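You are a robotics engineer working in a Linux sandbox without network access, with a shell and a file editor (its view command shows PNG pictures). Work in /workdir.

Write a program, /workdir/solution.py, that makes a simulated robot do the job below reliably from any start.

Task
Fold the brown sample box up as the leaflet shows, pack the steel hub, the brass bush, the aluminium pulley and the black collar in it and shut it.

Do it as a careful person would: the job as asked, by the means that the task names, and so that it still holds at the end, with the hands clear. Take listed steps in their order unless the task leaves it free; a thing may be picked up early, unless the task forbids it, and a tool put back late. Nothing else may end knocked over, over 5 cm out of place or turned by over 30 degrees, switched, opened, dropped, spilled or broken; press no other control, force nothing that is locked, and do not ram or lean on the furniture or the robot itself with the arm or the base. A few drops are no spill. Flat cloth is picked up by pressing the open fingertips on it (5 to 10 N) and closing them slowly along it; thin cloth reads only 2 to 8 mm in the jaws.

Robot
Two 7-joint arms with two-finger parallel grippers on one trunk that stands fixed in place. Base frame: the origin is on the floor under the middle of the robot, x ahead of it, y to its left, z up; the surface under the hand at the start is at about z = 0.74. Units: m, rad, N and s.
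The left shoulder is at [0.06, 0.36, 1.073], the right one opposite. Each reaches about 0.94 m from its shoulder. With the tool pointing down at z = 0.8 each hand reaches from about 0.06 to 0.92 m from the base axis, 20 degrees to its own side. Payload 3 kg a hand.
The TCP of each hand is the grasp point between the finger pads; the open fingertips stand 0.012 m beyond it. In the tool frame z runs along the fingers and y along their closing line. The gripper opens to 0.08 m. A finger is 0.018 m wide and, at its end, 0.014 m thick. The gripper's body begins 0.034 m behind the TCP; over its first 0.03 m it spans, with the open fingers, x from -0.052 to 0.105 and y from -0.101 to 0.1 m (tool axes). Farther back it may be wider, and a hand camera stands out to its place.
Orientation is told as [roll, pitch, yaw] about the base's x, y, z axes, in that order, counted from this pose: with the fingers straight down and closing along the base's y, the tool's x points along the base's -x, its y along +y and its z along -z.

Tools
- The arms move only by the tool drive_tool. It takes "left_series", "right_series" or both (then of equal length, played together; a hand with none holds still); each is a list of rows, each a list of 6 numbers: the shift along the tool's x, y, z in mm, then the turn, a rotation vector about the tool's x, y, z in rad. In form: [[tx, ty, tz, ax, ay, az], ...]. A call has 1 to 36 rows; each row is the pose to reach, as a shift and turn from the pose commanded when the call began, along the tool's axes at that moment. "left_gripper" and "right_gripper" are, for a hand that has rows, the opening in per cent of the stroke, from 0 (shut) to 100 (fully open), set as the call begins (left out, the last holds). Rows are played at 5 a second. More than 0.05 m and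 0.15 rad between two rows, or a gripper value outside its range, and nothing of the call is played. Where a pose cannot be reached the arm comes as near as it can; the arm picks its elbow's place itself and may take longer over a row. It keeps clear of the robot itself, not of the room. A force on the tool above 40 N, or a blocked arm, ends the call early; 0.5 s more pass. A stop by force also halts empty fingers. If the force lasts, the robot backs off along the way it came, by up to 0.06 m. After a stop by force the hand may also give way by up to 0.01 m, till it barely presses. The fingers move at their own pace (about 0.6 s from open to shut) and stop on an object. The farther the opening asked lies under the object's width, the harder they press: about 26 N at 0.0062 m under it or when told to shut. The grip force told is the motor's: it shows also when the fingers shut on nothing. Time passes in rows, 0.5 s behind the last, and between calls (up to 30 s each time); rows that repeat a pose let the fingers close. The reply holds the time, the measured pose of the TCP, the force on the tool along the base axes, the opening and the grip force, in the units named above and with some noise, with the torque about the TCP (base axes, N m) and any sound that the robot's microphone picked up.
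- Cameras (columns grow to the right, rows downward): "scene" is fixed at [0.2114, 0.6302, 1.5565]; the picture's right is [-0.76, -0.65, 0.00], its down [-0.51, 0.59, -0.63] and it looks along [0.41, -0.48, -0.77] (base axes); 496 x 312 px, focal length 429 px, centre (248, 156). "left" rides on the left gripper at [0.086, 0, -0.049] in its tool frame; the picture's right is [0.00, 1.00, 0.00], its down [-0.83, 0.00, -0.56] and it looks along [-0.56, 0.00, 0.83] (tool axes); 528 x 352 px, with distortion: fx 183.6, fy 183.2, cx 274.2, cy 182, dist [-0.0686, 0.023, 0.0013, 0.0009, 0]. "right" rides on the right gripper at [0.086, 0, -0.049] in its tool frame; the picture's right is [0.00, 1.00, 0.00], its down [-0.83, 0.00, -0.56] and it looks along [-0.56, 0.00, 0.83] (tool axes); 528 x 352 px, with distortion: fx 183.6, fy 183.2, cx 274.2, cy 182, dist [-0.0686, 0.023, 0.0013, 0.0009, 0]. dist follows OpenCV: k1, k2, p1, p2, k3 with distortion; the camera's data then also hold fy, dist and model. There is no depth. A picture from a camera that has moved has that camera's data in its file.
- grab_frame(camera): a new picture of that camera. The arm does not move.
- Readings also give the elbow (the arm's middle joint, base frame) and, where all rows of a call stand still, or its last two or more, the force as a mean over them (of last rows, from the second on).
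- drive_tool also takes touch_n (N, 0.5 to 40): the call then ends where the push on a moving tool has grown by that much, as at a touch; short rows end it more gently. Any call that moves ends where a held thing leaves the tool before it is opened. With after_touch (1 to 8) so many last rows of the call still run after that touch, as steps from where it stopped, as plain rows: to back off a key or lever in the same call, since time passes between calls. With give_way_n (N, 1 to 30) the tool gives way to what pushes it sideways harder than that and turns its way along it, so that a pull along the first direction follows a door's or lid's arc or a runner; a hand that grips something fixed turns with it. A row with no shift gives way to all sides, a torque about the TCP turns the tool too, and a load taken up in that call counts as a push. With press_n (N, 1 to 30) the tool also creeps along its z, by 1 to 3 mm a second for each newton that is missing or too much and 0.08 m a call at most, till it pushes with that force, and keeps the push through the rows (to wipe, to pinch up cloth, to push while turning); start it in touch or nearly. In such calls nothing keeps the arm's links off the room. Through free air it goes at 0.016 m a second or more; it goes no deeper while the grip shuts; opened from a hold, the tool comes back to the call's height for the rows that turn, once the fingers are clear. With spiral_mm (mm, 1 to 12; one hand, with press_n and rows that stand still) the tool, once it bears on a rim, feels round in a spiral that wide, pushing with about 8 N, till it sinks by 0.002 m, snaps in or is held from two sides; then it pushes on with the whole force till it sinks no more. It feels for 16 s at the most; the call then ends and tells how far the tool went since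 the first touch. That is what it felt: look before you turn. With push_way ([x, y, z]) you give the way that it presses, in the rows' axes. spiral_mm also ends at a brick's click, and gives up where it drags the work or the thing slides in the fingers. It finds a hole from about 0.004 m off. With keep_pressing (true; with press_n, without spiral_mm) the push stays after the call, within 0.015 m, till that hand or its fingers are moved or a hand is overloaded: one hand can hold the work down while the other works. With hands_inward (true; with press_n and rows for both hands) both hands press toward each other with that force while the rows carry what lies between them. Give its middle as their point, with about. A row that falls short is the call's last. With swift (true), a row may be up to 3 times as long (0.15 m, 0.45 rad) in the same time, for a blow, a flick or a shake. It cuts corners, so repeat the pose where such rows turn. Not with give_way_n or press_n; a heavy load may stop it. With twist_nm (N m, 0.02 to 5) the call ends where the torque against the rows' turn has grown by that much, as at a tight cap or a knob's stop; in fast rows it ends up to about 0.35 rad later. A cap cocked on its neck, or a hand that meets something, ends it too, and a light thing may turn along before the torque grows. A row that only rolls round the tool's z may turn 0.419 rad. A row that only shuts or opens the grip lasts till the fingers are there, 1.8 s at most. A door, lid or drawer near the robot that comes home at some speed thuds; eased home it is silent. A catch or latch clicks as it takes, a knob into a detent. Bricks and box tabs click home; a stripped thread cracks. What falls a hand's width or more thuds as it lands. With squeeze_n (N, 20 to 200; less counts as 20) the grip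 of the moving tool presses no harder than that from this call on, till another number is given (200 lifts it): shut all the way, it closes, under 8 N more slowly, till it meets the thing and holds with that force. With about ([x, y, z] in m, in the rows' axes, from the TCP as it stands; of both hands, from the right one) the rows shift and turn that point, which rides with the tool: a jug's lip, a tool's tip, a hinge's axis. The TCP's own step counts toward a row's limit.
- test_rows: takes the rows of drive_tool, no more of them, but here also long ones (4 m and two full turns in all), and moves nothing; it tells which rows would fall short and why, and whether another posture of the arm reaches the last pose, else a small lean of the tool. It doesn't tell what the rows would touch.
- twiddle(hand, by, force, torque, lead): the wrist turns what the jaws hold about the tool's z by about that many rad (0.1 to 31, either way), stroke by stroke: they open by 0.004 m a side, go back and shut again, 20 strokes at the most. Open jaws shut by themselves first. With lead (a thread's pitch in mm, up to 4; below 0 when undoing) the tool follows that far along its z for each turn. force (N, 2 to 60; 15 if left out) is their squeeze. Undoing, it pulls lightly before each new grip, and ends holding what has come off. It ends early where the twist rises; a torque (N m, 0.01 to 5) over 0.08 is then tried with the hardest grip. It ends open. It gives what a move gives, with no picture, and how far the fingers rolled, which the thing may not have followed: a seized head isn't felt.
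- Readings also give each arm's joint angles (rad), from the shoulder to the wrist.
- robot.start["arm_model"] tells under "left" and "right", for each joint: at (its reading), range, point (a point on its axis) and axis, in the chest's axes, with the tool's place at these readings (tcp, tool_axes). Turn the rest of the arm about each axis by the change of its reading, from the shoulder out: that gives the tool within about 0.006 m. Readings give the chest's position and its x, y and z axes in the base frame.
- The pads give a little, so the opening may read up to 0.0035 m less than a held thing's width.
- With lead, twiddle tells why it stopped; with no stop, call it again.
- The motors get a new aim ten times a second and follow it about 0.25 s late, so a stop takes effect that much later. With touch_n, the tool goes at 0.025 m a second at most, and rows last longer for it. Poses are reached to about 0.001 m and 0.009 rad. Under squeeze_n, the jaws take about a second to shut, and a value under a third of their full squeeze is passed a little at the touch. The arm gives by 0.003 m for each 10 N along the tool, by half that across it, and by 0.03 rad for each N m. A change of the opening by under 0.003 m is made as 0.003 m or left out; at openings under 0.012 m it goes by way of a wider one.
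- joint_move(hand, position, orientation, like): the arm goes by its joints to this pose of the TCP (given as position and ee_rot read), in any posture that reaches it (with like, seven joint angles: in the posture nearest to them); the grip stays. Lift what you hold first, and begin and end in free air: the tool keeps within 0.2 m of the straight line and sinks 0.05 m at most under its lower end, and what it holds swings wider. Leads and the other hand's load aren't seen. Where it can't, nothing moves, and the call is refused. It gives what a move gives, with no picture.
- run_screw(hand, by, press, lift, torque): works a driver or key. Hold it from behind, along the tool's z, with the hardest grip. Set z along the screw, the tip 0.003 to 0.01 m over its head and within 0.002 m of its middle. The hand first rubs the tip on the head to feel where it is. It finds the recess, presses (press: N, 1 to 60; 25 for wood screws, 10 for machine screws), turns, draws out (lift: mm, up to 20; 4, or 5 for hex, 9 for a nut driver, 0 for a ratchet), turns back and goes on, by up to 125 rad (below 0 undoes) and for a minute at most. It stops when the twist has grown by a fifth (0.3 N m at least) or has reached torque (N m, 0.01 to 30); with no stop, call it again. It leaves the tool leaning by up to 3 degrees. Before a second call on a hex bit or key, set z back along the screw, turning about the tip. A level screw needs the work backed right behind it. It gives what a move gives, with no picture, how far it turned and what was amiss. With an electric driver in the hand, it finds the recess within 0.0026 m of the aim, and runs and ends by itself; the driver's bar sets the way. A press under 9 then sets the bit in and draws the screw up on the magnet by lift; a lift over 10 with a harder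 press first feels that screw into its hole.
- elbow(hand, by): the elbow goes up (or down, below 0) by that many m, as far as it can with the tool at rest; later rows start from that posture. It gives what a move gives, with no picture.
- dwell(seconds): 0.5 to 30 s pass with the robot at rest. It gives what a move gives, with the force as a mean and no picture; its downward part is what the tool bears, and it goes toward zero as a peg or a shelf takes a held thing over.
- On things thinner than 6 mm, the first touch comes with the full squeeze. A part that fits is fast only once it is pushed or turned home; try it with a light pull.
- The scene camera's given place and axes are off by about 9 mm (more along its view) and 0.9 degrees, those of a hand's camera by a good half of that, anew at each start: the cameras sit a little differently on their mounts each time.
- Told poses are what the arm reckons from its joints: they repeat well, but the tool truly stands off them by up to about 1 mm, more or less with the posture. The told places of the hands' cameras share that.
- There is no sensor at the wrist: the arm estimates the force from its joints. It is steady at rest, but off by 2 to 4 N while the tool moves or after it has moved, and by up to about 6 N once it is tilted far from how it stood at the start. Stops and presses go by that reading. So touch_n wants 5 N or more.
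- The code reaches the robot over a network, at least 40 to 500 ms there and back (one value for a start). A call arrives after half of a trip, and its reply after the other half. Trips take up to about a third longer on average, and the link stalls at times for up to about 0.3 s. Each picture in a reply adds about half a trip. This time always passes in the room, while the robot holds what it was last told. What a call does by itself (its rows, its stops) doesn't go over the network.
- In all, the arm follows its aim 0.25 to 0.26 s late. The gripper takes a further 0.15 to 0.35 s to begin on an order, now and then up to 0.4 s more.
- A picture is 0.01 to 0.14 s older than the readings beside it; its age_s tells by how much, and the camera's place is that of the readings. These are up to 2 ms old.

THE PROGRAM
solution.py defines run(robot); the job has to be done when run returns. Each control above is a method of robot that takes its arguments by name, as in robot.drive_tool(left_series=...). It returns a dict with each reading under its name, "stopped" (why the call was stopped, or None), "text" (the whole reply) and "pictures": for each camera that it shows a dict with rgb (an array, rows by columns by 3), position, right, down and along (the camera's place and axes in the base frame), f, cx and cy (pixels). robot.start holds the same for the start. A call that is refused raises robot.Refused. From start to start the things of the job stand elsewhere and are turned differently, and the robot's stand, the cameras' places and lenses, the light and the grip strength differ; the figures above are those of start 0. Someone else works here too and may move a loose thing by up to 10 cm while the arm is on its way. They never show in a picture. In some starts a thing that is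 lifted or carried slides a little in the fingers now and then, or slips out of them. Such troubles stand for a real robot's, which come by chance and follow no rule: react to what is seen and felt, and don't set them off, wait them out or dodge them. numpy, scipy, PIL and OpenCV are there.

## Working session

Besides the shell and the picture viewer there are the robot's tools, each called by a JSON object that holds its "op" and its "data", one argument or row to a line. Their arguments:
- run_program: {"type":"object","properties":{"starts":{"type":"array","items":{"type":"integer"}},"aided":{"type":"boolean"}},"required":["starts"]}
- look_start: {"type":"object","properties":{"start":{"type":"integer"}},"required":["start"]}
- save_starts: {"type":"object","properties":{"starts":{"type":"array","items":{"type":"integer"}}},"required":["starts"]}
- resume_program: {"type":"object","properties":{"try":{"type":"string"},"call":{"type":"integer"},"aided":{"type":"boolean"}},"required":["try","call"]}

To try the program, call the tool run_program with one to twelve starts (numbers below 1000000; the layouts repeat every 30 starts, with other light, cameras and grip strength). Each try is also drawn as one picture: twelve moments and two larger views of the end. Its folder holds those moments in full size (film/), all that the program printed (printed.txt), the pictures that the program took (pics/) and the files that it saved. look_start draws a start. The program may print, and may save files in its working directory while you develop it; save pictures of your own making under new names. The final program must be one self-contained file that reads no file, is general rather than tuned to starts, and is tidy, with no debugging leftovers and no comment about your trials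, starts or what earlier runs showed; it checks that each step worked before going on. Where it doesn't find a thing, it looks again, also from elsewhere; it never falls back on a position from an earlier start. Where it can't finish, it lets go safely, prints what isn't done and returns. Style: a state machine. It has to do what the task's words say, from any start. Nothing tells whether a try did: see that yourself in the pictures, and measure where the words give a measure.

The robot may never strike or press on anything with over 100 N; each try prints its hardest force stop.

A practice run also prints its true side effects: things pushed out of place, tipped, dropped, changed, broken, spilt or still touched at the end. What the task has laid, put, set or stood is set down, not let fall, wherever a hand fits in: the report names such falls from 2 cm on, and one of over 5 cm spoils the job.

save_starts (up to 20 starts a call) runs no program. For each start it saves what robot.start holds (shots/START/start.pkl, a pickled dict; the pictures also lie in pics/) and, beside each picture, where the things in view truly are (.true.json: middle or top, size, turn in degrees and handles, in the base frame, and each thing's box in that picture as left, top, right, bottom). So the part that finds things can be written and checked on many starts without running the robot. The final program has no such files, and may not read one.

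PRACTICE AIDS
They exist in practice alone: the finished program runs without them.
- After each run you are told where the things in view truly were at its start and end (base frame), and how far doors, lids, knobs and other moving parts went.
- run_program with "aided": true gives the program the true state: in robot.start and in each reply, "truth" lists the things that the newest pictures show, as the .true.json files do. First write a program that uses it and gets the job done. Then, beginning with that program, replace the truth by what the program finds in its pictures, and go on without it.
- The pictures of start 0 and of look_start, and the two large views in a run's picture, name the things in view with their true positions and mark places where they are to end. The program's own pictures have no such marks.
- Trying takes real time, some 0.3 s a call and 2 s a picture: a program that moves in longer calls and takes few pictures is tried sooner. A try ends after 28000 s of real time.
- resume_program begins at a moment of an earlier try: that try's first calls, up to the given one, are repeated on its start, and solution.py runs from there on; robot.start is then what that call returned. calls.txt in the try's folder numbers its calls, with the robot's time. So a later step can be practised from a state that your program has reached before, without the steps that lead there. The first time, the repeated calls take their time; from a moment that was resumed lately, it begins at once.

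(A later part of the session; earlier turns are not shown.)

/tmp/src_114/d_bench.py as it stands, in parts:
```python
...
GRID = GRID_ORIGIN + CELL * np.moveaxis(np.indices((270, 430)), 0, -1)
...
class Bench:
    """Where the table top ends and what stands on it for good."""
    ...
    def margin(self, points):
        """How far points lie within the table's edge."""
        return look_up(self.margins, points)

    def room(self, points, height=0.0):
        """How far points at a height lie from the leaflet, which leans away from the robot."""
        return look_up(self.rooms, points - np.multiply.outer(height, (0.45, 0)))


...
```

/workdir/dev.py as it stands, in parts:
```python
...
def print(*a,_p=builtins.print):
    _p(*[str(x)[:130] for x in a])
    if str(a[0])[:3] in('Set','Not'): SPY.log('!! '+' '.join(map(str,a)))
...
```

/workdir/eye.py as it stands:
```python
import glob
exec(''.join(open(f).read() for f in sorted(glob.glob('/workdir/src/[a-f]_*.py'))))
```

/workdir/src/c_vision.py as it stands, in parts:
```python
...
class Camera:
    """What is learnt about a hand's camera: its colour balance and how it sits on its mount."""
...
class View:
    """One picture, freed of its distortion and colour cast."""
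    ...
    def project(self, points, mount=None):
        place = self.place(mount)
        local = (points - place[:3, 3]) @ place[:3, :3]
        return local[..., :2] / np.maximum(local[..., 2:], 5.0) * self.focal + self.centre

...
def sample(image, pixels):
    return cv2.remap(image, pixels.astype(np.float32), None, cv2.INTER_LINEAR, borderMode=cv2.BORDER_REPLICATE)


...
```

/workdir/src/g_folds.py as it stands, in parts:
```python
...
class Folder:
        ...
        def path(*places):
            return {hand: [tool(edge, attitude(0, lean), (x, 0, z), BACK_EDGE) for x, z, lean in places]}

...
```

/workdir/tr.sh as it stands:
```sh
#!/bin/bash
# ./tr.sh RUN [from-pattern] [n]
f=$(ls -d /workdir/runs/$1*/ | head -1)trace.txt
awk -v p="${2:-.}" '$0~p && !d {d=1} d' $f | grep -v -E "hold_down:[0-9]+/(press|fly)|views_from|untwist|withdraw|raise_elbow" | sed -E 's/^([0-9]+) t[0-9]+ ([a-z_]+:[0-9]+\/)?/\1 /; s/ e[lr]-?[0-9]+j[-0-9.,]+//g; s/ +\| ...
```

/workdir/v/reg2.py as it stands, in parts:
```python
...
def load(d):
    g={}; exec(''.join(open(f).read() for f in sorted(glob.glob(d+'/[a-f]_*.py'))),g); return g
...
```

```bash
cd /workdir; ./tr.sh 115_start57 "== shut" 90 230
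```

```text
# [625] == shut Ls89 Rs89 Lf90 Rf90 Lb85 Rb85 F90 Top77 In102 B42 Lw91 Rw94 Fl57
626 rise:742 R(-1.3,19.5,178.3)F(-0,0,1)w80
# [630] look err(-0.1,0.3,0.2) fit0.64 B44-4 Lid-0+4
631 fly:697 L(-2.1,291.1,199.9)F(-1,0,-0)w60 | B42 
632 fly:697 L(-3.3,347.9,63.9)F(0,1,-2)w60 R(-0.7,-103.4,76.9)F(1,0,1)w70 | B44 
633 shut_lid:1276 R(-0.5,-92.0,39.0)F(-0,0,1)w70
634 shut_lid:1277 R(-1.0,-87.3,39.4)F(-1,-1,0)w70
635 fly:697 L(-3.0,261.3,57.8)F(-0,2,0)w60
636 shut_lid:1280 L(-2.5,121.8,150.0)F(-0,1,-1)w60 | B85 Lid5 
637 shut_lid:1280 L(-1.8,48.1,125.3)F(-1,2,0)w60 | B90 Lid31 
638 shut_lid:1282 R(-0.4,-148.1,66.9)F(-1,0,0)w70
639 shut_lid:1283 R(-0.7,-138.4,107.2)F(0,0,0)w0 | Lb90 Rb90 
640 shut_lid:1284 L(-1.1,52.1,71.5)F(-4,2,27)w58 | Lid50 
641 strain:763 L(-2.4,57.8,57.4)F(0,-1,2)w60 | Lid58 
642 strain:763 L(-0.4,57.2,57.4)F(0,-0,2)w60
643 shut_lid:1287 R(-1.0,-84.2,121.3)F(0,-0,-0)w0
644 shut_lid:1288 R(-0.5,-77.2,108.6)F(0,-0,2)w0 | Fl63 
645 strain:763 L(0.3,57.0,56.9)F(-0,0,0)w60 R(-1.0,-72.9,98.3)F(1,-1,2)w0 | B88 Lid63 Fl78 
646 strain:763 L(0.0,56.9,57.1)F(1,2,0)w60 R(-0.4,-72.0,97.6)F(-1,-2,3)w0 | Lid64 Fl78 
647 strain:763 L(-0.9,56.4,56.7)F(-1,3,0)w60 R(-0.1,-68.6,89.1)F(0,-2,2)w0 | B86 Lid67 Fl91 
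648 strain:763 L(-0.5,56.4,56.2)F(-1,3,1)w60 R(-0.0,-68.5,89.1)F(0,-1,2)w0
649 strain:763 L(-0.3,55.8,54.7)F(-2,3,-1)w60 R(0.3,-68.0,78.3)F(0,-2,2)w0 | B86 Lid72 Fl97 
650 strain:763 L(-0.2,55.9,54.6)F(-1,4,-0)w60 R(-0.4,-67.7,78.5)F(0,-2,2)w0
651 strain:763 L(0.1,53.8,52.8)F(-2,4,-1)w60 R(-0.3,-69.6,66.4)F(-0,-2,2)w0 | B87 Lid76 Fl100 
652 strain:763 L(0.1,53.8,52.9)F(-2,5,-1)w60 R(0.5,-69.7,65.6)F(-1,-2,2)w0
653 strain:763 L(0.1,52.9,50.7)F(0,4,-0)w60 R(-0.4,-70.6,54.2)F(0,-3,1)w0 | Lid81 
654 strain:763 L(0.1,52.9,50.7)F(-0,5,0)w60 R(1.2,-71.1,54.4)F(0,-2,1)w0 | Fl100 
655 shut_lid:1291 R(-0.2,-100.5,59.7)F(0,-0,0)w0 | Fl92 
656 shut_lid:1292 R(0.1,-155.4,87.3)F(0,-0,-1)w0
657 strain:763 L(0.8,52.6,49.1)F(-1,2,2)w60 | Lid85 
658 strain:763 L(0.7,52.9,48.6)F(1,0,2)w60
659 strain:763 L(0.4,52.8,45.0)F(1,1,2)w60 | Lid91 
660 strain:763 L(0.3,52.5,44.9)F(0,2,1)w60
661 wait:623
662 shut_lid:1296 L(-1.6,64.1,74.8)F(-1,-0,-0)w60 | Fl88 
663 rise:742 L(-1.8,64.0,108.2)F(-1,0,-1)w60 R(-0.7,-155.9,108.2)F(0,-0,1)w0
!! Setback while shutting the lid: the left and right hand could not get to its place
# [669] == shut Ls89 Rs89 Lf90 Rf90 Lb90 Rb90 F90 Top77 In102 B90 Lid92 Lw91 Rw94 Fl88
!! Setback while shutting the lid: the left and right hand could not get to its place
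# [674] == shut Ls89 Rs89 Lf90 Rf90 Lb90 Rb90 F90 Top77 In102 B90 Lid92 Lw91 Rw94 Fl88
!! Setback while shutting the lid: the left and right hand could not get to its place
# [679] == shut Ls89 Rs89 Lf90 Rf90 Lb90 Rb90 F90 Top77 In102 B90 Lid92 Lw91 Rw94 Fl88
# [686] look err(0.2,0.7,-0.1) fit0.98 B90-1 Lid92-1
688 fly:697 L(-169.6,353.5,449.5)F(-2,1,1)w80
689 fly:697 R(9.1,-58.4,136.7)F(1,0,0)w80 |  ow 3 (row 3: joint 1, 6 at its end (1 is at the shoulder); short by 0.034 m and 0.087 rad) [ 0.6 -0.6 -0.2  2.3 -0.1  1.4  0.4] [ 2.9 -0.3 -2.3  2.3  2.8 -0.6 -3.4]
690 fly:697 R(7.6,-56.9,132.9)F(2,1,0)w80 |  row 1 (row 1: joint 1, 6 at its end (1 is at the shoulder); short by 0.03 m and 0.087 rad) [ 0.6 -0.6 -0.2  2.3 -0.1  1.4  0.4] [ 2.9 -0.3 -2.3  2.3  2.8 -0.6 -3.4]
691 fly:697 R(5.9,-55.4,128.9)F(2,0,0)w80 |  ow 1 (row 1: joint 1, 6 at its end (1 is at the shoulder); short by 0.027 m and 0.087 rad) [ 0.6 -0.6 -0.2  2.3 -0.1  1.4  0.4] [ 2.9 -0.3 -2.3  2.3  2.7 -0.6 -3.3]
692 fly:697 R(4.9,-53.8,125.8)F(2,0,-0)w80 |  ow 1 (row 1: joint 1, 6 at its end (1 is at the shoulder); short by 0.023 m and 0.087 rad) [ 0.6 -0.6 -0.2  2.3 -0.1  1.4  0.4] [ 2.9 -0.3 -2.3  2.3  2.7 -0.6 -3.3]
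!! Setback while shutting the lid: the right hand could not get to its place
# [695] == shut Ls89 Rs89 Lf90 Rf90 Lb90 Rb90 F90 Top77 In102 B90 Lid92 Lw91 Rw94 Fl88
!! Setback while shutting the lid: the left and right hand could not get to its place
!! Not done: shutting the lid
# [702] end Ls89 Rs89 Lf90 Rf90 Lb90 Rb90 F90 Top77 In102 B90 Lid92 Lw91 Rw94 Fl88 clicks2 [-35.   27.5  13. ] [36.5 27.5 13. ] [-34.5 -31.6  13. ] [ 37.  -29.3  11. ]
```

```bash
cd /workdir && ./tr.sh 115_start39 "== shut" 60 230; grep -n "leaflet\|!!" runs/115_start39/trace.txt | cut -c1-200
```

```text
# [724] == shut Ls88 Rs89 Lf90 Rf90 Lb85 Rb85 F90 Top78 In101 B42 Lw90 Rw95 Fl59
725 rise:742 R(-0.1,20.6,179.1)F(-0,-1,-1)w80
# [729] look err(-0.4,0.1,0.3) fit0.65 B45-3 Lid-0+1
730 fly:697 L(-2.5,290.3,200.2)F(-2,-1,-0)w60 | B42 
731 fly:697 L(-2.0,344.4,70.9)F(-1,1,1)w60 R(-0.4,-102.8,77.3)F(1,-0,0)w70 | B45 
732 shut_lid:1276 R(-0.1,-91.9,39.0)F(1,-1,1)w70
733 shut_lid:1277 R(-0.3,-87.0,39.1)F(1,-2,1)w70
734 fly:697 L(-1.2,257.4,63.0)F(-0,-0,1)w60
735 shut_lid:1280 L(-0.9,114.9,151.9)F(-1,2,1)w60 | B87 Lid5 
736 shut_lid:1280 L(-0.9,45.8,126.8)F(-0,3,1)w60 | B90 Lid32 
737 shut_lid:1282 R(-0.7,-148.3,67.5)F(-1,-1,1)w70
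738 shut_lid:1283 R(0.0,-138.3,107.5)F(-0,0,1)w0 | Lb90 Rb90 
739 shut_lid:1284 L(0.3,48.9,74.9)F(-6,-2,32)w57 | B88 Lid56 
740 strain:763 L(0.3,53.7,73.9)F(2,1,3)w60 R(-0.2,-138.5,107.4)F(-0,0,1)w0 | Lb89 B85  STOP stopped in row 8 (left hand): the force on the tool passed its limit at 43 N 
!! Setback while shutting the lid: stopped in row 8 (left hand): the force on the tool passed its limit at 43 N 
# [744] == shut Ls88 Rs89 Lf90 Rf90 Lb86 Rb86 F90 Top78 In101 B48 Lid32 Lw89 Rw95 Fl59
# [748] look err(-1.1,-1.9,0.9) fit0.49 B51-4 Lid32+1
# [753] look err(0.3,0.5,0.3) fit0.93 B51-3 Lid32+1
754 fly:697 L(-0.7,290.3,199.7)F(-1,-1,0)w60 | B49 
755 fly:697 L(-0.6,269.1,178.6)F(-0,-1,-2)w60 R(0.8,-102.1,77.7)F(0,1,1)w70 | B51 
756 shut_lid:1276 R(0.4,-90.9,39.2)F(0,0,2)w70
757 shut_lid:1277 R(0.8,-86.9,39.3)F(0,-2,1)w70
758 fly:697 L(0.0,201.6,122.0)F(-2,-1,0)w60 | B49 
759 shut_lid:1280 L(0.2,49.8,136.2)F(-2,1,0)w60 | B77 Lid46 
760 shut_lid:1280 L(-0.1,47.0,124.3)F(-3,-0,1)w60 | Lid50 
761 shut_lid:1282 R(0.1,-148.6,67.8)F(-1,0,0)w70
762 shut_lid:1283 R(0.8,-138.0,107.5)F(1,0,1)w0 | Lb88 Rb88 B77 Lid49 
763 shut_lid:1284 L(1.4,45.8,80.9)F(-1,1,1)w60 R(1.0,-138.0,107.4)F(0,0,1)w0 | B85 Lid56 Rw94  STOP stopped in row 23 (left hand): the force on the tool passed its limit at 43 N 
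!! Setback while shutting the lid: stopped in row 23 (left hand): the force on the tool passed its limit at 43 N 
# [767] == shut Ls89 Rs89 Lf90 Rf90 Lb86 Rb86 F90 Top78 In101 B48 Lid32 Lw89 Rw94 Fl59
# [771] look err(-0.7,0.9,0.3) fit0.60 B50+0 Lid32-2
   steel hub -> [419. -42.  13.]
   brass bush -> [ 459. -123.   13.]
   aluminium pulley -> [393. -93.  13.]
   black collar -> [482. -71.  11.]
772 fly:697 L(-34.1,285.5,199.1)F(-2,1,0)w60 | B45 Lid28 Fl56 
773 fly:697 L(-32.1,264.5,177.3)F(-2,1,0)w60 R(2.1,-105.7,77.3)F(1,-1,3)w70 | B46 
774 shut_lid:1276 R(0.9,-94.4,39.9)F(0,-1,-1)w70
775 shut_lid:1277 R(0.4,-90.6,39.4)F(1,-2,0)w70
776 fly:697 L(-23.8,195.4,122.5)F(-1,0,1)w60
777 shut_lid:1280 L(-11.6,44.8,128.9)F(0,1,3)w60 | B77 Lid50 
778 shut_lid:1280 L(-10.5,42.2,125.6)F(-1,2,2)w60 | B77 
779 shut_lid:1282 R(4.6,-152.3,67.5)F(0,-1,1)w70
780 shut_lid:1283 R(3.6,-142.2,108.0)F(1,-0,-0)w0 | Lb89 B78 
781 shut_lid:1284 L(-9.1,39.6,86.0)F(1,1,3)w58 R(4.2,-142.2,107.7)F(1,0,-0)w0 | Rb89 B85 Lid56 Rw93  STOP stopped in row 22 (left hand): the force on the tool passed its limit at 40 N 
!! Setback while shutting the lid: stopped in row 22 (left hand): the force on the tool passed its limit at 40 N 
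# [785] == shut Ls89 Rs89 Lf90 Rf90 Lb86 Rb86 F90 Top78 In101 B49 Lid33 Lw90 Rw93 Fl56
# [789] look err(-1.1,-0.5,0.0) fit0.64 B51-2 Lid33-1
   steel hub -> [430. -39.  13.]
   brass bush -> [ 464. -124.   13.]
   aluminium pulley -> [400. -88.  13.]
   black collar -> [491. -74.  11.]
790 fly:697 L(-32.4,285.0,198.0)F(-3,-0,1)w60 | Rb84 B38 Lid24 Fl52 
791 fly:697 L(-30.5,261.9,177.9)F(-2,3,1)w60 R(1.9,-106.9,77.3)F(-1,0,1)w70 | B40 
792 shut_lid:1276 R(0.9,-96.2,39.6)F(-0,-1,1)w70
793 shut_lid:1277 R(0.4,-91.3,39.5)F(1,-2,-0)w70
794 fly:697 L(-25.3,196.8,121.9)F(-2,3,5)w60 | B10 Lid64 Fl63 
795 shut_lid:1280 L(-13.5,44.0,134.4)F(-9,6,26)w61 | B66 Lid60 Rw92 Fl60 
796 shut_lid:1282 R(6.6,-151.8,67.8)F(-0,1,1)w70 | B69 Lid58 Lw88 Rw89 
797 shut_lid:1283 R(5.9,-141.9,108.2)F(-0,-0,1)w0 | Lb107 B70 
438:!! Setback while folding the wings: the left hand could not get to its place
696:!! leaflet moved [13.  7.  0.]
745:!! Setback while shutting the lid: stopped in row 8 (left hand): the force on the tool passed its limit at 43 N (the readings are from after the stop); the commanded pose is now the measured one
768:!! Setback while shutting the lid: stopped in row 23 (left hand): the force on the tool passed its limit at 43 N (the readings are from after the stop); the commanded pose is now the measured one
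791:!! Setback while shutting the lid: stopped in row 22 (left hand): the force on the tool passed its limit at 40 N (the readings are from after the stop); the commanded pose is now the measured one
813:!! Setback while shutting the lid: stopped in row 11 (left hand): the force on the tool passed its limit at 43 N (the readings are from after the stop); the commanded pose is now the measured one
834:!! Setback while shutting the lid: stopped in row 21 (left hand): the force on the tool passed its limit at 47 N (the readings are from after the stop); the commanded pose is now the measured one
839:!! Not done: shutting the lid
```

```bash
cd /workdir && grep -n "collar\|spots\|== \|!!" runs/115_start46/trace.txt | cut -c1-200 | head -70
```

```text
1:# [0] == survey 
18:# [26] == lay_blank  [[580, 44, -18], [580, 44, -18], [476, -100, -39], [548, -140, -27]]
23:# [32] spots 3 6 2 3
82:# [76] part black collar [-0.6  0.2]
83:   black collar -> [885. 128.   8.]
92:# [84] spots 
98:# [90] spots 4 6 1
129:# [130] == fold_sides 
214:# [219] == fold_ears Ls84 Rs84
257:# [265] == fold_front Ls79 Rs80 Lf88 Rf84 Lb85 Rb85
286:# [295] == lock_front Ls83 Rs84 Lf88 Rf84 Lb85 Rb84 F32 Top24
328:# [337] == fold_wings Ls89 Rs89 Lf90 Rf90 Lb84 Rb84 F90 Top80 In99
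334:# [344] spots 1 6 1
408:# [421] == fold_flap Ls89 Rs89 Lf90 Rf90 Lb84 Rb84 F90 Top80 In99 Lw92 Rw95
414:# [428] spots 1 6 1
458:# [474] == fold_back Ls89 Rs89 Lf90 Rf90 Lb84 Rb84 F90 Top80 In99 Lw92 Rw95 Fl58
485:# [502] == pack Ls89 Rs89 Lf90 Rf90 Lb85 Rb85 F90 Top79 In100 B44 Lw92 Rw94 Fl58
495:# [513] spots 1 1 6
529:# [542] spots 6 1
564:# [570] spots 1
600:# [598] spots 
602:# [601] spots 
604:# [604] spots 
606:# [607] spots 
607:!! Setback while packing the parts: a part was not found
609:# [608] == pack Ls89 Rs89 Lf90 Rf90 Lb85 Rb85 F90 Top79 In100 B44 Lw92 Rw94 Fl58
624:# [621] spots 
626:# [624] spots 
628:# [627] spots 
630:# [630] spots 
631:!! Setback while packing the parts: a part was not found
633:# [631] == pack Ls89 Rs89 Lf90 Rf90 Lb85 Rb85 F90 Top79 In100 B44 Lw92 Rw94 Fl58
648:# [644] spots 
650:# [647] spots 
652:# [650] spots 
654:# [653] spots 
655:!! Setback while packing the parts: a part was not found
657:# [654] == pack Ls89 Rs89 Lf90 Rf90 Lb85 Rb85 F90 Top79 In100 B44 Lw92 Rw94 Fl58
671:# [666] spots 
673:# [669] spots 
675:# [672] spots 
677:# [675] spots 
678:!! Setback while packing the parts: a part was not found
680:# [676] == pack Ls89 Rs89 Lf90 Rf90 Lb85 Rb85 F90 Top79 In100 B44 Lw92 Rw94 Fl58
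694:# [688] spots 
696:# [691] spots 
698:# [694] spots 
700:# [697] spots 
701:!! Setback while packing the parts: a part was not found
703:!! Not done: packing the parts, shutting the lid
```

```bash
cd /workdir && sed -n 60,100p runs/115_start46/trace.txt | cut -c1-220; grep -o "leaflet[^;]*;" shots/16/pics/*.true.json 2>/dev/null | head -3; ls shots | head -40; ls runs/115_start46 runs/115_start46/film
```

```text
59 t101 park:1552/put:1521 R(275.5,-383.7,35.4)F(2,-0,0)w54 |  
60 t102 put:1522/rise:742 R(275.3,-383.9,97.9)F(1,-0,-1)w54 |  
61 t106 views_from:1386/fly:697 R(144.5,-360.9,90.3)F(1,-1,1)w80 |  
# [62] part brass bush [-0.4  0. ]
63 t108 take:1482/grasp:1500 R(146.1,-360.9,59.9)F(0,-1,-1)w50 |  
64 t110 take:1482/grasp:1501 R(146.2,-360.0,10.8)F(1,-2,-1)w50 |  
65 t112 take:1482/grasp:1503 R(146.1,-360.3,4.2)F(1,-1,0)w50 |  
66 t114 grasp:1504/grip:736 R(146.0,-360.3,4.0)F(1,-1,0)w31 |  
   brass bush -> [ 666. -100.   22.]
67 t115 take:1482/grasp:1507 R(146.0,-360.4,16.0)F(1,-1,-1)w31 |  
   brass bush -> [ 666. -101.   42.]
68 t116 park:1550/rise:742 R(146.4,-360.9,34.9)F(0,-1,-1)w31 |  
   brass bush -> [ 781. -217.   42.]
69 t119 park:1551/fly:697 R(270.7,-464.0,35.3)F(-1,-1,-0)w31 |  
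   brass bush -> [ 781. -217.   33.]
70 t120 park:1552/put:1516 R(270.3,-463.6,26.1)F(0,-0,-0)w31 |  
   brass bush -> [ 781. -216.   11.]
71 t126 park:1552/put:1518 R(270.7,-463.0,4.1)F(1,0,0)w31 |  
72 t128 put:1520/grip:736 R(270.7,-463.0,4.1)F(0,1,0)w38 |  
73 t130 park:1552/put:1521 R(270.1,-463.3,32.9)F(0,-1,-1)w38 |  
74 t131 put:1522/rise:742 R(269.6,-463.9,97.4)F(1,-1,-1)w38 |  
75 t135 views_from:1386/fly:697 R(264.1,-160.5,94.4)F(1,-0,-1)w80 |  
# [76] part black collar [-0.6  0.2]
   black collar -> [885. 128.   8.]
77 t136 take:1482/grasp:1500 R(266.6,-159.4,64.2)F(0,1,0)w58 |  
78 t139 take:1482/grasp:1501 R(266.3,-159.3,14.7)F(0,1,0)w58 |  
79 t140 take:1482/grasp:1503 R(267.1,-159.4,7.9)F(1,-0,-1)w58 |  
80 t143 grasp:1504/grip:736 R(267.1,-159.1,8.3)F(1,-1,-1)w0 |  
81 t145 grasp:1509/grip:736 R(267.1,-159.1,8.3)F(1,-1,-1)w58 |  
82 t148 take:1482/grasp:1510 R(266.8,-159.2,64.3)F(1,1,-1)w58 |  
83 t149 views_from:1386/fly:697 R(266.8,-158.7,94.3)F(1,-0,-0)w80 |  
# [84] part None None
# [84] spots 
85 t150 views_from_above:1390/rise:742 R(266.4,-158.5,149.7)F(0,-0,-2)w80 |  
86 t158 views_from_above:1391/fly:697 L(-154.5,-36.0,449.6)F(-1,0,2)w80 R(-98.7,-492.7,449.5)F(1,-1,-0)w80 er97j-0.2,0.4 |  
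87 t159 views_from_above:1391/fly:697 L(-154.7,-35.9,449.6)F(-1,-0,2)w80 R(-99.1,-492.4,449.7)F(1,-1,0)w80 er97j-0.2,0.4 |  
88 t160 untwist:725/<lambda>:1837 |  [ 0.1 -0.6  0.1  2.3  0.1  1.4  0.2] [ 0.4 -0.6  0.1  2.3  0.   1.4  0.4]
# [90] look err(0.6,-0.6,-0.7) fit0.97 
# [90] spots 4 6 1
91 t165 drag:1606/fly:697 L(1.9,287.0,109.9)F(-1,-0,1)w80 |  
92 t166 lay:1629/drag:1607 L(1.8,286.2,55.2)F(-0,0,1)w80 |  
0
1
10
11
12
13
14
15
16
17
18
19
2
20
21
22
23
24
25
26
27
28
29
3
4
5
6
7
8
9
runs/115_start46:
calls.txt
film
film.png
pics
printed.txt
rec.pkl
solution.py
state_0.pkl
state_130.pkl
state_219.pkl
state_26.pkl
state_265.pkl
state_295.pkl
state_337.pkl
state_421.pkl
state_474.pkl
state_502.pkl
state_608.pkl
state_631.pkl
state_654.pkl
state_676.pkl
trace.txt

runs/115_start46/film:
00_0s.png
01_54s.png
02_97s.png
03_150s.png
04_226s.png
05_361s.png
06_509s.png
07_759s.png
08_891s.png
09_1113s.png
10_1300s.png
11_1555s.png
```

```bash
cd /workdir && grep -n -E "^(66[3-9]|68[0-7]) " runs/115_start57/trace.txt | cut -c1-330; echo; grep -h -E "shut_lid:1284" runs/115_start*/trace.txt | cut -c1-150; echo; sed -n 680,700p runs/115_start39/trace.txt | cut -c1-200
```

```text
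676:663 t1622 shut_lid:1297/rise:742 L(-1.8,64.0,108.2)F(-1,0,-1)w60 R(-0.7,-155.9,108.2)F(0,-0,1)w0 |  
677:664 t1623 views_from_above:1390/rise:742 L(-1.4,63.8,148.3)F(-0,0,-1)w60 R(-0.6,-156.3,148.7)F(0,-1,1)w0 |  
678:665 t1625 views_from_above:1391/fly:697 L(-71.2,184.8,274.3)F(-0,2,1)w80 R(5.8,-137.8,201.1)F(1,0,0)w80 er-98j1.4,-1.0 | B90 ow 5 (row 5: joint 5, 6 at its end (1 is at the shoulder); short by 0.011 m and 0.035 rad) [ 0.8 -0.2 -0.2  2.4  0.1  0.9  0.3] [ 1.4 -0.4 -1.   2.6  2.9 -0.6 -3.5]
679:666 t1625 views_from_above:1391/fly:697 L(-85.3,208.5,299.5)F(-0,1,-1)w80 R(6.1,-137.3,202.5)F(1,-0,0)w80 er-98j1.4,-1.0 |  ow 1 (row 1: joint 5, 6 at its end (1 is at the shoulder); short by 0.018 m and 0.052 rad) [ 0.8 -0.3 -0.2  2.4  0.1  1.   0.3] [ 1.4 -0.4 -1.   2.6  2.9 -0.6 -3.5]
680:667 t1626 views_from_above:1391/fly:697 L(-99.3,233.6,324.0)F(-1,-1,0)w80 R(6.4,-136.8,203.0)F(-0,-0,0)w80 er-97j1.4,-1.0 |   row 1 (row 1: joint 5, 6 at its end (1 is at the shoulder); short by 0.02 m and 0.07 rad) [ 0.7 -0.4 -0.2  2.4  0.   1.   0.4] [ 1.4 -0.4 -1.   2.6  2.9 -0.6 -3.5]
681:668 t1627 views_from_above:1391/fly:697 L(-113.3,256.6,350.1)F(-0,-0,-0)w80 R(6.1,-135.8,203.7)F(-0,0,0)w80 er-93j1.4,-1.0 |  ow 1 (row 1: joint 5, 6 at its end (1 is at the shoulder); short by 0.025 m and 0.087 rad) [ 0.7 -0.4 -0.2  2.4 -0.   1.1  0.4] [ 1.4 -0.4 -1.   2.6  2.9 -0.6 -3.4]
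683:669 t1628 run:1349/withdraw:1370 L(-119.4,269.9,362.1)F(-0,-2,-1)w80 R(6.6,-137.3,205.2)F(-0,0,-0)w80 |   row 1 (row 1: joint 5, 6 at its end (1 is at the shoulder); short by 0.016 m and 0.0 rad) [ 0.7 -0.5 -0.2  2.4 -0.   1.2  0.4] [ 1.3 -0.4 -1.   2.6  2.8 -0.6 -3.4]
699:680 t1638 views_from:1386/fly:697 R(16.6,-123.8,212.4)F(-0,-1,0)w80 er-89j1.4,-1.0 |  ow 2 (row 2: joint 5, 6 at its end (1 is at the shoulder); short by 0.012 m and 0.105 rad) [ 0.6 -0.6 -0.2  2.3 -0.1  1.5  0.4] [ 1.4 -0.4 -1.   2.5  2.8 -0.6 -3.4]
700:681 t1639 views_from:1386/fly:697 R(24.8,-112.4,208.9)F(0,0,1)w80 er-81j1.5,-1.1 |  ow 2 (row 2: joint 5, 6 at its end (1 is at the shoulder); short by 0.014 m and 0.122 rad) [ 0.6 -0.6 -0.2  2.3 -0.1  1.5  0.4] [ 1.5 -0.3 -1.1  2.5  2.9 -0.6 -3.6]
701:682 t1640 views_from:1386/fly:697 R(29.4,-106.6,206.6)F(1,-0,-0)w80 er-77j1.6,-1.2 |  1 (row 1: joint 5, 6, 7 at its end (1 is at the shoulder); short by 0.006 m and 0.052 rad) [ 0.6 -0.6 -0.2  2.3 -0.1  1.5  0.4] [ 1.6 -0.3 -1.2  2.5  2.9 -0.6 -3.6]
702:683 t1640 views_from:1386/fly:697 R(32.6,-101.6,204.5)F(-0,-0,-0)w80 er-77j1.6,-1.2 |  1 (row 1: joint 5, 6, 7 at its end (1 is at the shoulder); short by 0.007 m and 0.052 rad) [ 0.6 -0.6 -0.2  2.3 -0.1  1.5  0.4] [ 1.6 -0.3 -1.2  2.5  2.8 -0.6 -3.7]
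703:685 t1644 views_from:1386/fly:697 L(-141.3,42.7,189.8)F(0,2,-0)w80 |  

654 t1687 shut:1760/shut_lid:1284 L(2.1,52.2,71.2)F(-4,5,25)w57 | Lid50 
739 t1869 shut:1760/shut_lid:1284 L(0.3,48.9,74.9)F(-6,-2,32)w57 | B88 Lid56 
763 t1930 shut:1760/shut_lid:1284 L(1.4,45.8,80.9)F(-1,1,1)w60 R(1.0,-138.0,107.4)F(0,0,1)w0 | B85 Lid56 Rw94  STOP stopped in row 23 (left hand): the
781 t1979 shut:1760/shut_lid:1284 L(-9.1,39.6,86.0)F(1,1,3)w58 R(4.2,-142.2,107.7)F(1,0,-0)w0 | Rb89 B85 Lid56 Rw93  STOP stopped in row 22 (left hand
798 t2024 shut:1760/shut_lid:1284 L(-10.9,35.9,115.3)F(-0,-0,1)w60 R(6.0,-142.5,108.2)F(0,-0,1)w0 | Lb89 Rb89 B74 Lw90 Rw94  STOP stopped in row 11 (l
818 t2079 shut:1760/shut_lid:1284 L(2.4,47.1,85.4)F(0,-1,3)w60 R(0.5,-137.4,108.4)F(-1,-0,0)w0 | B79 Lid60 Rw92  STOP stopped in row 21 (left hand): t
639 t1496 shut:1760/shut_lid:1284 L(2.0,50.6,73.0)F(-4,-3,30)w57 | Lid50 
653 t1617 shut:1760/shut_lid:1284 L(0.9,49.6,73.4)F(-4,-2,30)w58 | Lid51 
662 t1588 shut:1760/shut_lid:1284 L(0.6,50.4,72.4)F(-5,-3,31)w58 | Lid50 
611 t1632 shut:1760/shut_lid:1284 L(3.1,51.7,70.7)F(-1,4,20)w59 | Lid50 
670 t1558 shut:1760/shut_lid:1284 L(1.7,49.4,73.8)F(-6,-2,26)w57 | Lid50 
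674 t1800 shut:1760/shut_lid:1284 L(1.3,49.8,73.4)F(-3,1,24)w58 | Lid50 
738 t1769 shut:1760/shut_lid:1284 L(2.0,50.7,73.3)F(-4,1,32)w56 | Lid50 
640 t1569 shut:1760/shut_lid:1284 L(-1.1,52.1,71.5)F(-4,2,27)w58 | Lid50 
692 t1724 shut:1760/shut_lid:1284 L(-0.0,52.8,70.6)F(-1,3,24)w59 | Lid50 

687 t1747 put:1522/rise:742 R(36.7,-30.1,97.6)F(-1,-1,0)w38 |  
688 t1748 look:1424/rise:742 R(37.0,-30.0,178.5)F(-0,-2,-1)w38 |  
689 t1752 views_from:1386/fly:697 R(140.5,40.9,189.6)F(-1,-0,1)w80 |  
691 t1755 views_from:1386/fly:697 L(-140.0,39.8,190.7)F(-1,0,1)w80 | B45 
# [692] look err(-0.4,0.3,0.3) fit0.63 B45-2
693 t1759 stand_aside:1398/fly:697 L(-142.6,315.5,450.7)F(-0,-0,-1)w80 | B42 
694 t1763 views_from:1386/fly:697 R(-0.2,19.9,130.1)F(1,-0,0)w80 |  
# [695] part in box aluminium pulley [ 0.2 -0.3]
# [695] part in box steel hub [0.1 0.5]
# [695] part in box brass bush [-0.6 -0.3]
# [695] part in box None None
696 t1764 views_from_above:1390/rise:742 R(-0.4,19.6,147.6)F(-1,-1,0)w80 |  
697 t1768 views_from_above:1391/fly:697 L(-140.8,315.9,450.4)F(-1,2,1)w80 R(24.6,-114.1,450.1)F(-1,-0,2)w80 | B45 
698 t1769 untwist:725/<lambda>:1837 |  [ 0.3 -0.6 -0.   2.3 -0.   1.4  0.3] [ 0.2 -0.6  0.2  2.3  0.1  1.4  0.3]
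# [700] look err(0.6,0.8,0.2) fit0.93 
# [700] spots 5
!! leaflet moved [13.  7.  0.]
701 t1774 take:1478/fly:697 R(317.9,120.9,149.7)F(-0,-1,-0)w80 | B42 
702 t1775 views_from:1386/fly:697 R(317.6,120.6,90.1)F(-1,-1,0)w80 |  
# [703] part black collar [-0.8 -0.6]
704 t1777 take:1482/grasp:1500 R(322.4,118.4,60.5)F(1,-1,-1)w58 |  
```

View /workdir/runs/115_start46/film.png

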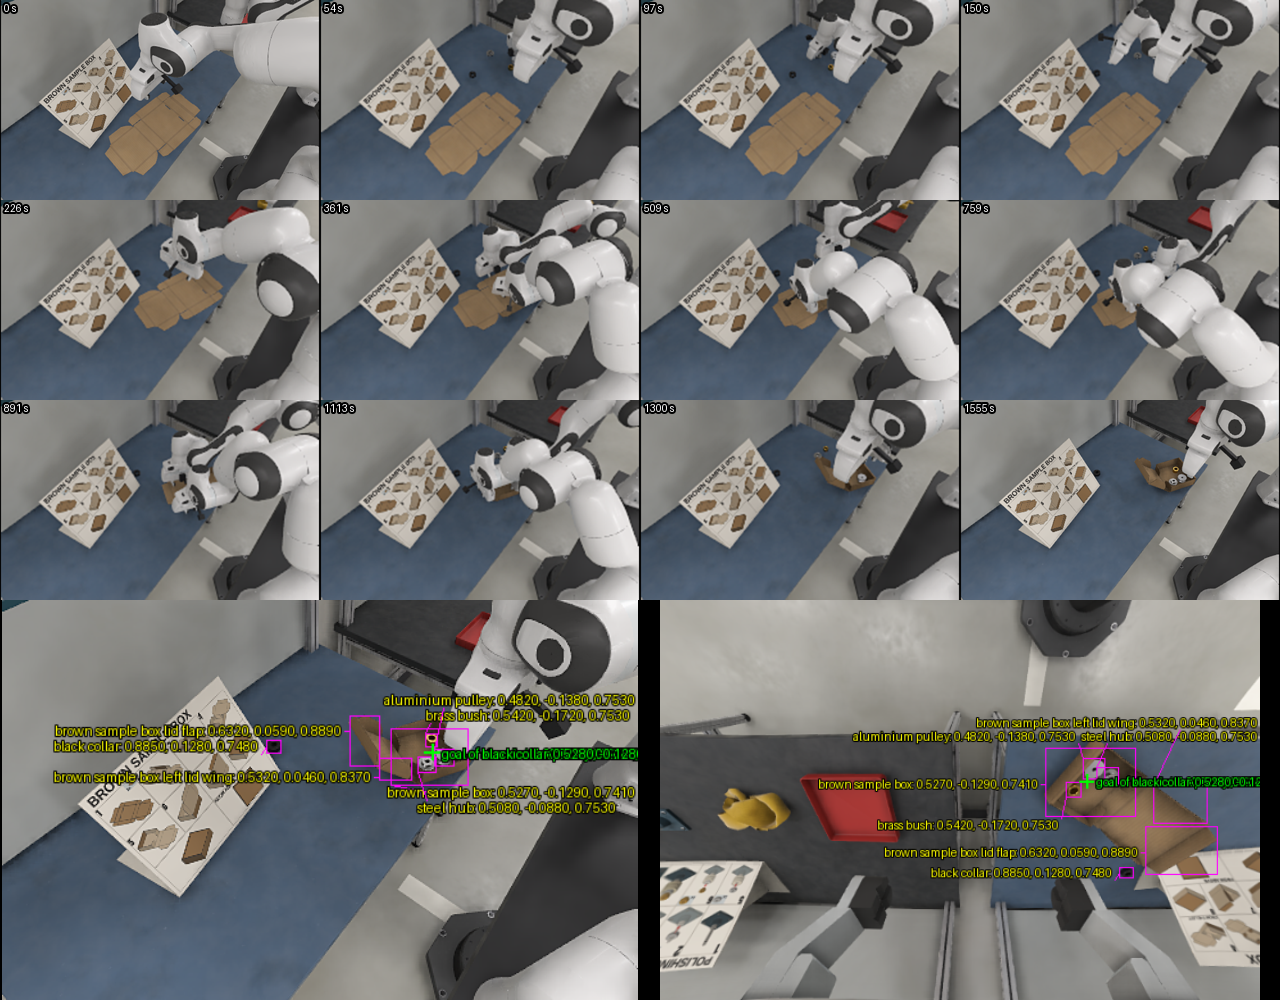

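```bash
cd /workdir && for s in 33 39 44 47 50 51 55; do grep -A3 -h -E "shut_lid:[0-9]+ R\(.*w0" runs/110_start$s/trace.txt | head -4 | cut -c1-140; echo; done; python3 - <<'EOF'
import json,glob
for f in glob.glob('shots/16/pics/*scene.true.json')+glob.glob('shots/9/pics/*scene.true.json'):
    d=json.load(open(f)); d=d if isinstance(d,list) else d.get('things',d)
    for t in d:
        if t['name']=='leaflet': print(t)
EOF
```

```text
602 t1596 shut:1753/shut_lid:1277 R(0.1,-137.1,107.1)F(1,3,-2)w0 | Lb90 Rb90 
603 t1602 shut:1753/shut_lid:1278 L(0.8,50.1,73.0)F(-4,-0,28)w56 | Lid50 
604 t1604 shut_lid:1280/strain:759 L(0.0,55.9,58.4)F(-1,1,3)w60 | Lid58 
605 t1606 shut_lid:1280/strain:759 L(-1.4,56.3,57.6)F(1,1,3)w60 |  

934 t2236 shut:1753/shut_lid:1277 R(-1.1,-137.5,107.8)F(0,-1,0)w0 | Lb90 Rb90 
935 t2242 shut:1753/shut_lid:1278 L(0.7,50.6,72.9)F(-7,1,27)w58 | Lid50 
936 t2244 shut_lid:1280/strain:759 L(-0.6,56.1,58.1)F(-1,0,2)w60 | Lid59 
937 t2246 shut_lid:1280/strain:759 L(0.0,56.5,57.7)F(-1,2,1)w60 |  

664 t1809 shut:1753/shut_lid:1277 R(-1.9,-139.1,107.4)F(0,-3,1)w0 | Lb90 Rb90 
665 t1815 shut:1753/shut_lid:1278 L(1.6,49.2,73.7)F(-5,1,25)w58 | Lid50 
666 t1817 shut_lid:1280/strain:759 L(-0.5,54.8,58.7)F(3,0,3)w60 | Lid58 
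667 t1819 shut_lid:1280/strain:759 L(-0.8,55.0,57.2)F(2,0,3)w60 | Lid60 

660 t1745 shut:1753/shut_lid:1277 R(-1.4,-139.4,106.5)F(-1,1,-1)w0 | Lb90 Rb90 
661 t1751 shut:1753/shut_lid:1278 L(1.9,52.4,71.6)F(-1,2,20)w58 | Lid50 
662 t1754 shut_lid:1280/strain:759 L(-0.3,55.4,58.0)F(1,-1,4)w60 | Lid59 
663 t1755 shut_lid:1280/strain:759 L(-0.3,57.5,57.3)F(2,-1,2)w60 |  

636 t1528 shut:1753/shut_lid:1277 R(0.7,-139.2,107.3)F(-0,1,1)w0 | Lb90 Rb90 
637 t1533 shut:1753/shut_lid:1278 L(1.7,50.7,72.7)F(-4,-2,24)w58 | Lid50 
638 t1536 shut_lid:1280/strain:759 L(0.4,55.5,58.6)F(0,-2,3)w60 | Lid58 
639 t1537 shut_lid:1280/strain:759 L(-1.0,55.8,56.7)F(2,-1,2)w60 | Lid60 

707 t1803 shut:1753/shut_lid:1277 R(-1.0,-140.0,107.4)F(1,1,-1)w0 | Lb90 Rb90 
708 t1809 shut:1753/shut_lid:1278 L(2.1,51.6,71.8)F(-1,5,26)w58 | Lid50 
709 t1811 shut_lid:1280/strain:759 L(0.5,56.7,58.8)F(1,3,3)w60 | Lid58 
710 t1813 shut_lid:1280/strain:759 L(-0.8,56.4,57.0)F(1,3,1)w60 | Lid60 

662 t1677 shut:1753/shut_lid:1277 R(0.9,-138.9,107.6)F(3,0,-1)w0 | Lb90 Rb90 
663 t1682 shut:1753/shut_lid:1278 L(-0.7,49.7,72.4)F(-2,1,26)w58 | Lid50 
664 t1685 shut_lid:1280/strain:759 L(-2.1,55.0,57.8)F(-0,0,3)w60 | Lid58 
665 t1686 shut_lid:1280/strain:759 L(-1.4,56.4,57.3)F(-0,-0,2)w60 |  
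```

```bash
cd /workdir && sed -n '640,642p' runs/115_start57/calls.txt | cut -c1-300; grep -n -E "^(62[6-9]|63[0-9]|65[3-9]) " runs/115_start57/trace.txt | cut -c1-200; cat shots/16/pics/*scene.true.json | python3 -c "
import sys,json
d=json.load(sys.stdin); print(type(d), list(d)[:5] if isinstance(d,dict) else [t['name'] for t in d])"; ls shots/16 shots/16/pics; grep -l leaflet shots/16/pics/*.true.json shots/9/pics/*.true.json; cat kin.py | head -40
```

```text
640 1568.6 s drive_tool
641 1570.9 s drive_tool
642 1572.1 s drive_tool
640:626 t1524 look:1424/rise:742 R(-1.3,19.5,178.3)F(-0,0,1)w80 |  
641:627 t1528 views_from:1386/fly:697 R(138.9,39.8,189.7)F(-0,0,0)w80 |  
642:629 t1532 views_from:1386/fly:697 L(-142.1,40.2,189.8)F(-3,2,-0)w80 | B44 
644:631 t1534 shut_lid:1273/fly:697 L(-2.1,291.1,199.9)F(-1,0,-0)w60 | B42 
645:632 t1538 shut_lid:1274/fly:697 L(-3.3,347.9,63.9)F(0,1,-2)w60 R(-0.7,-103.4,76.9)F(1,0,1)w70 | B44 
646:633 t1541 shut:1760/shut_lid:1276 R(-0.5,-92.0,39.0)F(-0,0,1)w70 |  
647:634 t1543 shut:1760/shut_lid:1277 R(-1.0,-87.3,39.4)F(-1,-1,0)w70 |  
648:635 t1545 shut_lid:1278/fly:697 L(-3.0,261.3,57.8)F(-0,2,0)w60 |  
649:636 t1552 shut:1760/shut_lid:1280 L(-2.5,121.8,150.0)F(-0,1,-1)w60 | B85 Lid5 
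650:637 t1557 shut:1760/shut_lid:1280 L(-1.8,48.1,125.3)F(-1,2,0)w60 | B90 Lid31 
651:638 t1560 shut:1760/shut_lid:1282 R(-0.4,-148.1,66.9)F(-1,0,0)w70 |  
652:639 t1563 shut:1760/shut_lid:1283 R(-0.7,-138.4,107.2)F(0,0,0)w0 | Lb90 Rb90 
666:653 t1595 shut_lid:1290/strain:763 L(0.1,52.9,50.7)F(0,4,-0)w60 R(-0.4,-70.6,54.2)F(0,-3,1)w0 | Lid81 
667:654 t1596 shut_lid:1290/strain:763 L(0.1,52.9,50.7)F(-0,5,0)w60 R(1.2,-71.1,54.4)F(0,-2,1)w0 | Fl100 
668:655 t1600 shut:1760/shut_lid:1291 R(-0.2,-100.5,59.7)F(0,-0,0)w0 | Fl92 
669:656 t1601 shut:1760/shut_lid:1292 R(0.1,-155.4,87.3)F(0,-0,-1)w0 |  
670:657 t1603 shut_lid:1294/strain:763 L(0.8,52.6,49.1)F(-1,2,2)w60 | Lid85 
671:658 t1604 shut_lid:1294/strain:763 L(0.7,52.9,48.6)F(1,0,2)w60 |  
672:659 t1605 shut_lid:1294/strain:763 L(0.4,52.8,45.0)F(1,1,2)w60 | Lid91 
<class 'dict'> ['time_s', 'things']
shots/16:
pics
start.pkl

shots/16/pics:
000_left.json
000_left.png
000_left.true.json
000_right.json
000_right.png
000_right.true.json
000_scene.json
000_scene.png
000_scene.true.json
import numpy as np,pickle
from scipy.spatial.transform import Rotation as Rot
AM=pickle.load(open('/workdir/shots/13/start.pkl','rb'))['arm_model']
def fk(h,q,am=AM):
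    m=am[h]; R=np.eye(3); t=np.zeros(3); pts=[]; axs=[]
    for p,a,q0,qi in zip(m['point'],m['axis'],m['at'],q):
        p=np.array(p); a=np.array(a)/np.linalg.norm(a)
        pts.append(R@p+t); axs.append(R@a)
        Ri=Rot.from_rotvec(a*(qi-q0)).as_matrix()
        t=R@(p-Ri@p)+t; R=R@Ri
    return np.array(pts)+[0,0,1.073],np.array(axs),R@m['tcp']+t+[0,0,1.073],R@np.array(m['tool_axes']).T
def segd(a,b,c,d):
    s=np.linspace(0,1,41)[:,None]; P=a+(b-a)*s; Q=c+(d-c)*s
    D=np.linalg.norm(P[:,None]-Q[None],axis=-1); i=np.unravel_index(D.argmin(),D.shape); return D.min(),i[0]/40,i[1]/40
def segs(h,q):
    p,a,t,R=fk(h,q)
    return {'fore':(p[3],p[4]),'wr':(p[4],p[6]),'fl':(p[6]-R[:,2]*0.05,t-R[:,2]*0.1)}
```

```bash
cd /workdir && cat > v/far.py <<'EOF'
import sys,pickle; sys.path.insert(0,'/workdir')
from eye import *
rec=pickle.load(open('runs/115_start46/rec.pkl','rb'))
st=pickle.load(open('runs/115_start46/state_502.pkl','rb'))
bench=Bench.__new__(Bench); vars(bench).update(st['bench'])
p=np.array([885.,128.]); print('room',bench.room(p),'margin',bench.margin(p))
ims=[]
for n in (90,598):
    r=[r for r in rec if r['kind']=='locate' and r['n']==n][0]
    cams={}
    for h,(b,m) in r['cams'].items(): c=Camera(); c.balance=b; c.mount=m; cams[h]=c
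    views=[View(cams[h],q) for h,q in r['pics']]
    for v in views:
        px=v.project(np.dstack([GRID,np.full(GRID.shape[:2],12.)]))
        im=np.clip(sample(v.rgb,px)*1.3,0,255).astype(np.uint8)
        im[np.abs(bench.rooms-2)<3]=(255,0,0); im[np.abs(bench.rooms-25)<2]=(255,255,0); im[np.abs(bench.margins-2)<3]=(0,255,0)
        ims.append(cv2.resize(im[100:260,150:330][::-1,::-1],None,fx=3,fy=3,interpolation=cv2.INTER_CUBIC))
cv2.imwrite('/tmp/far.png',np.vstack([np.hstack(ims[:2]),np.hstack(ims[2:])])[...,::-1])
EOF
python3 v/far.py
```

```text
room 64.7876 margin 72.0
```

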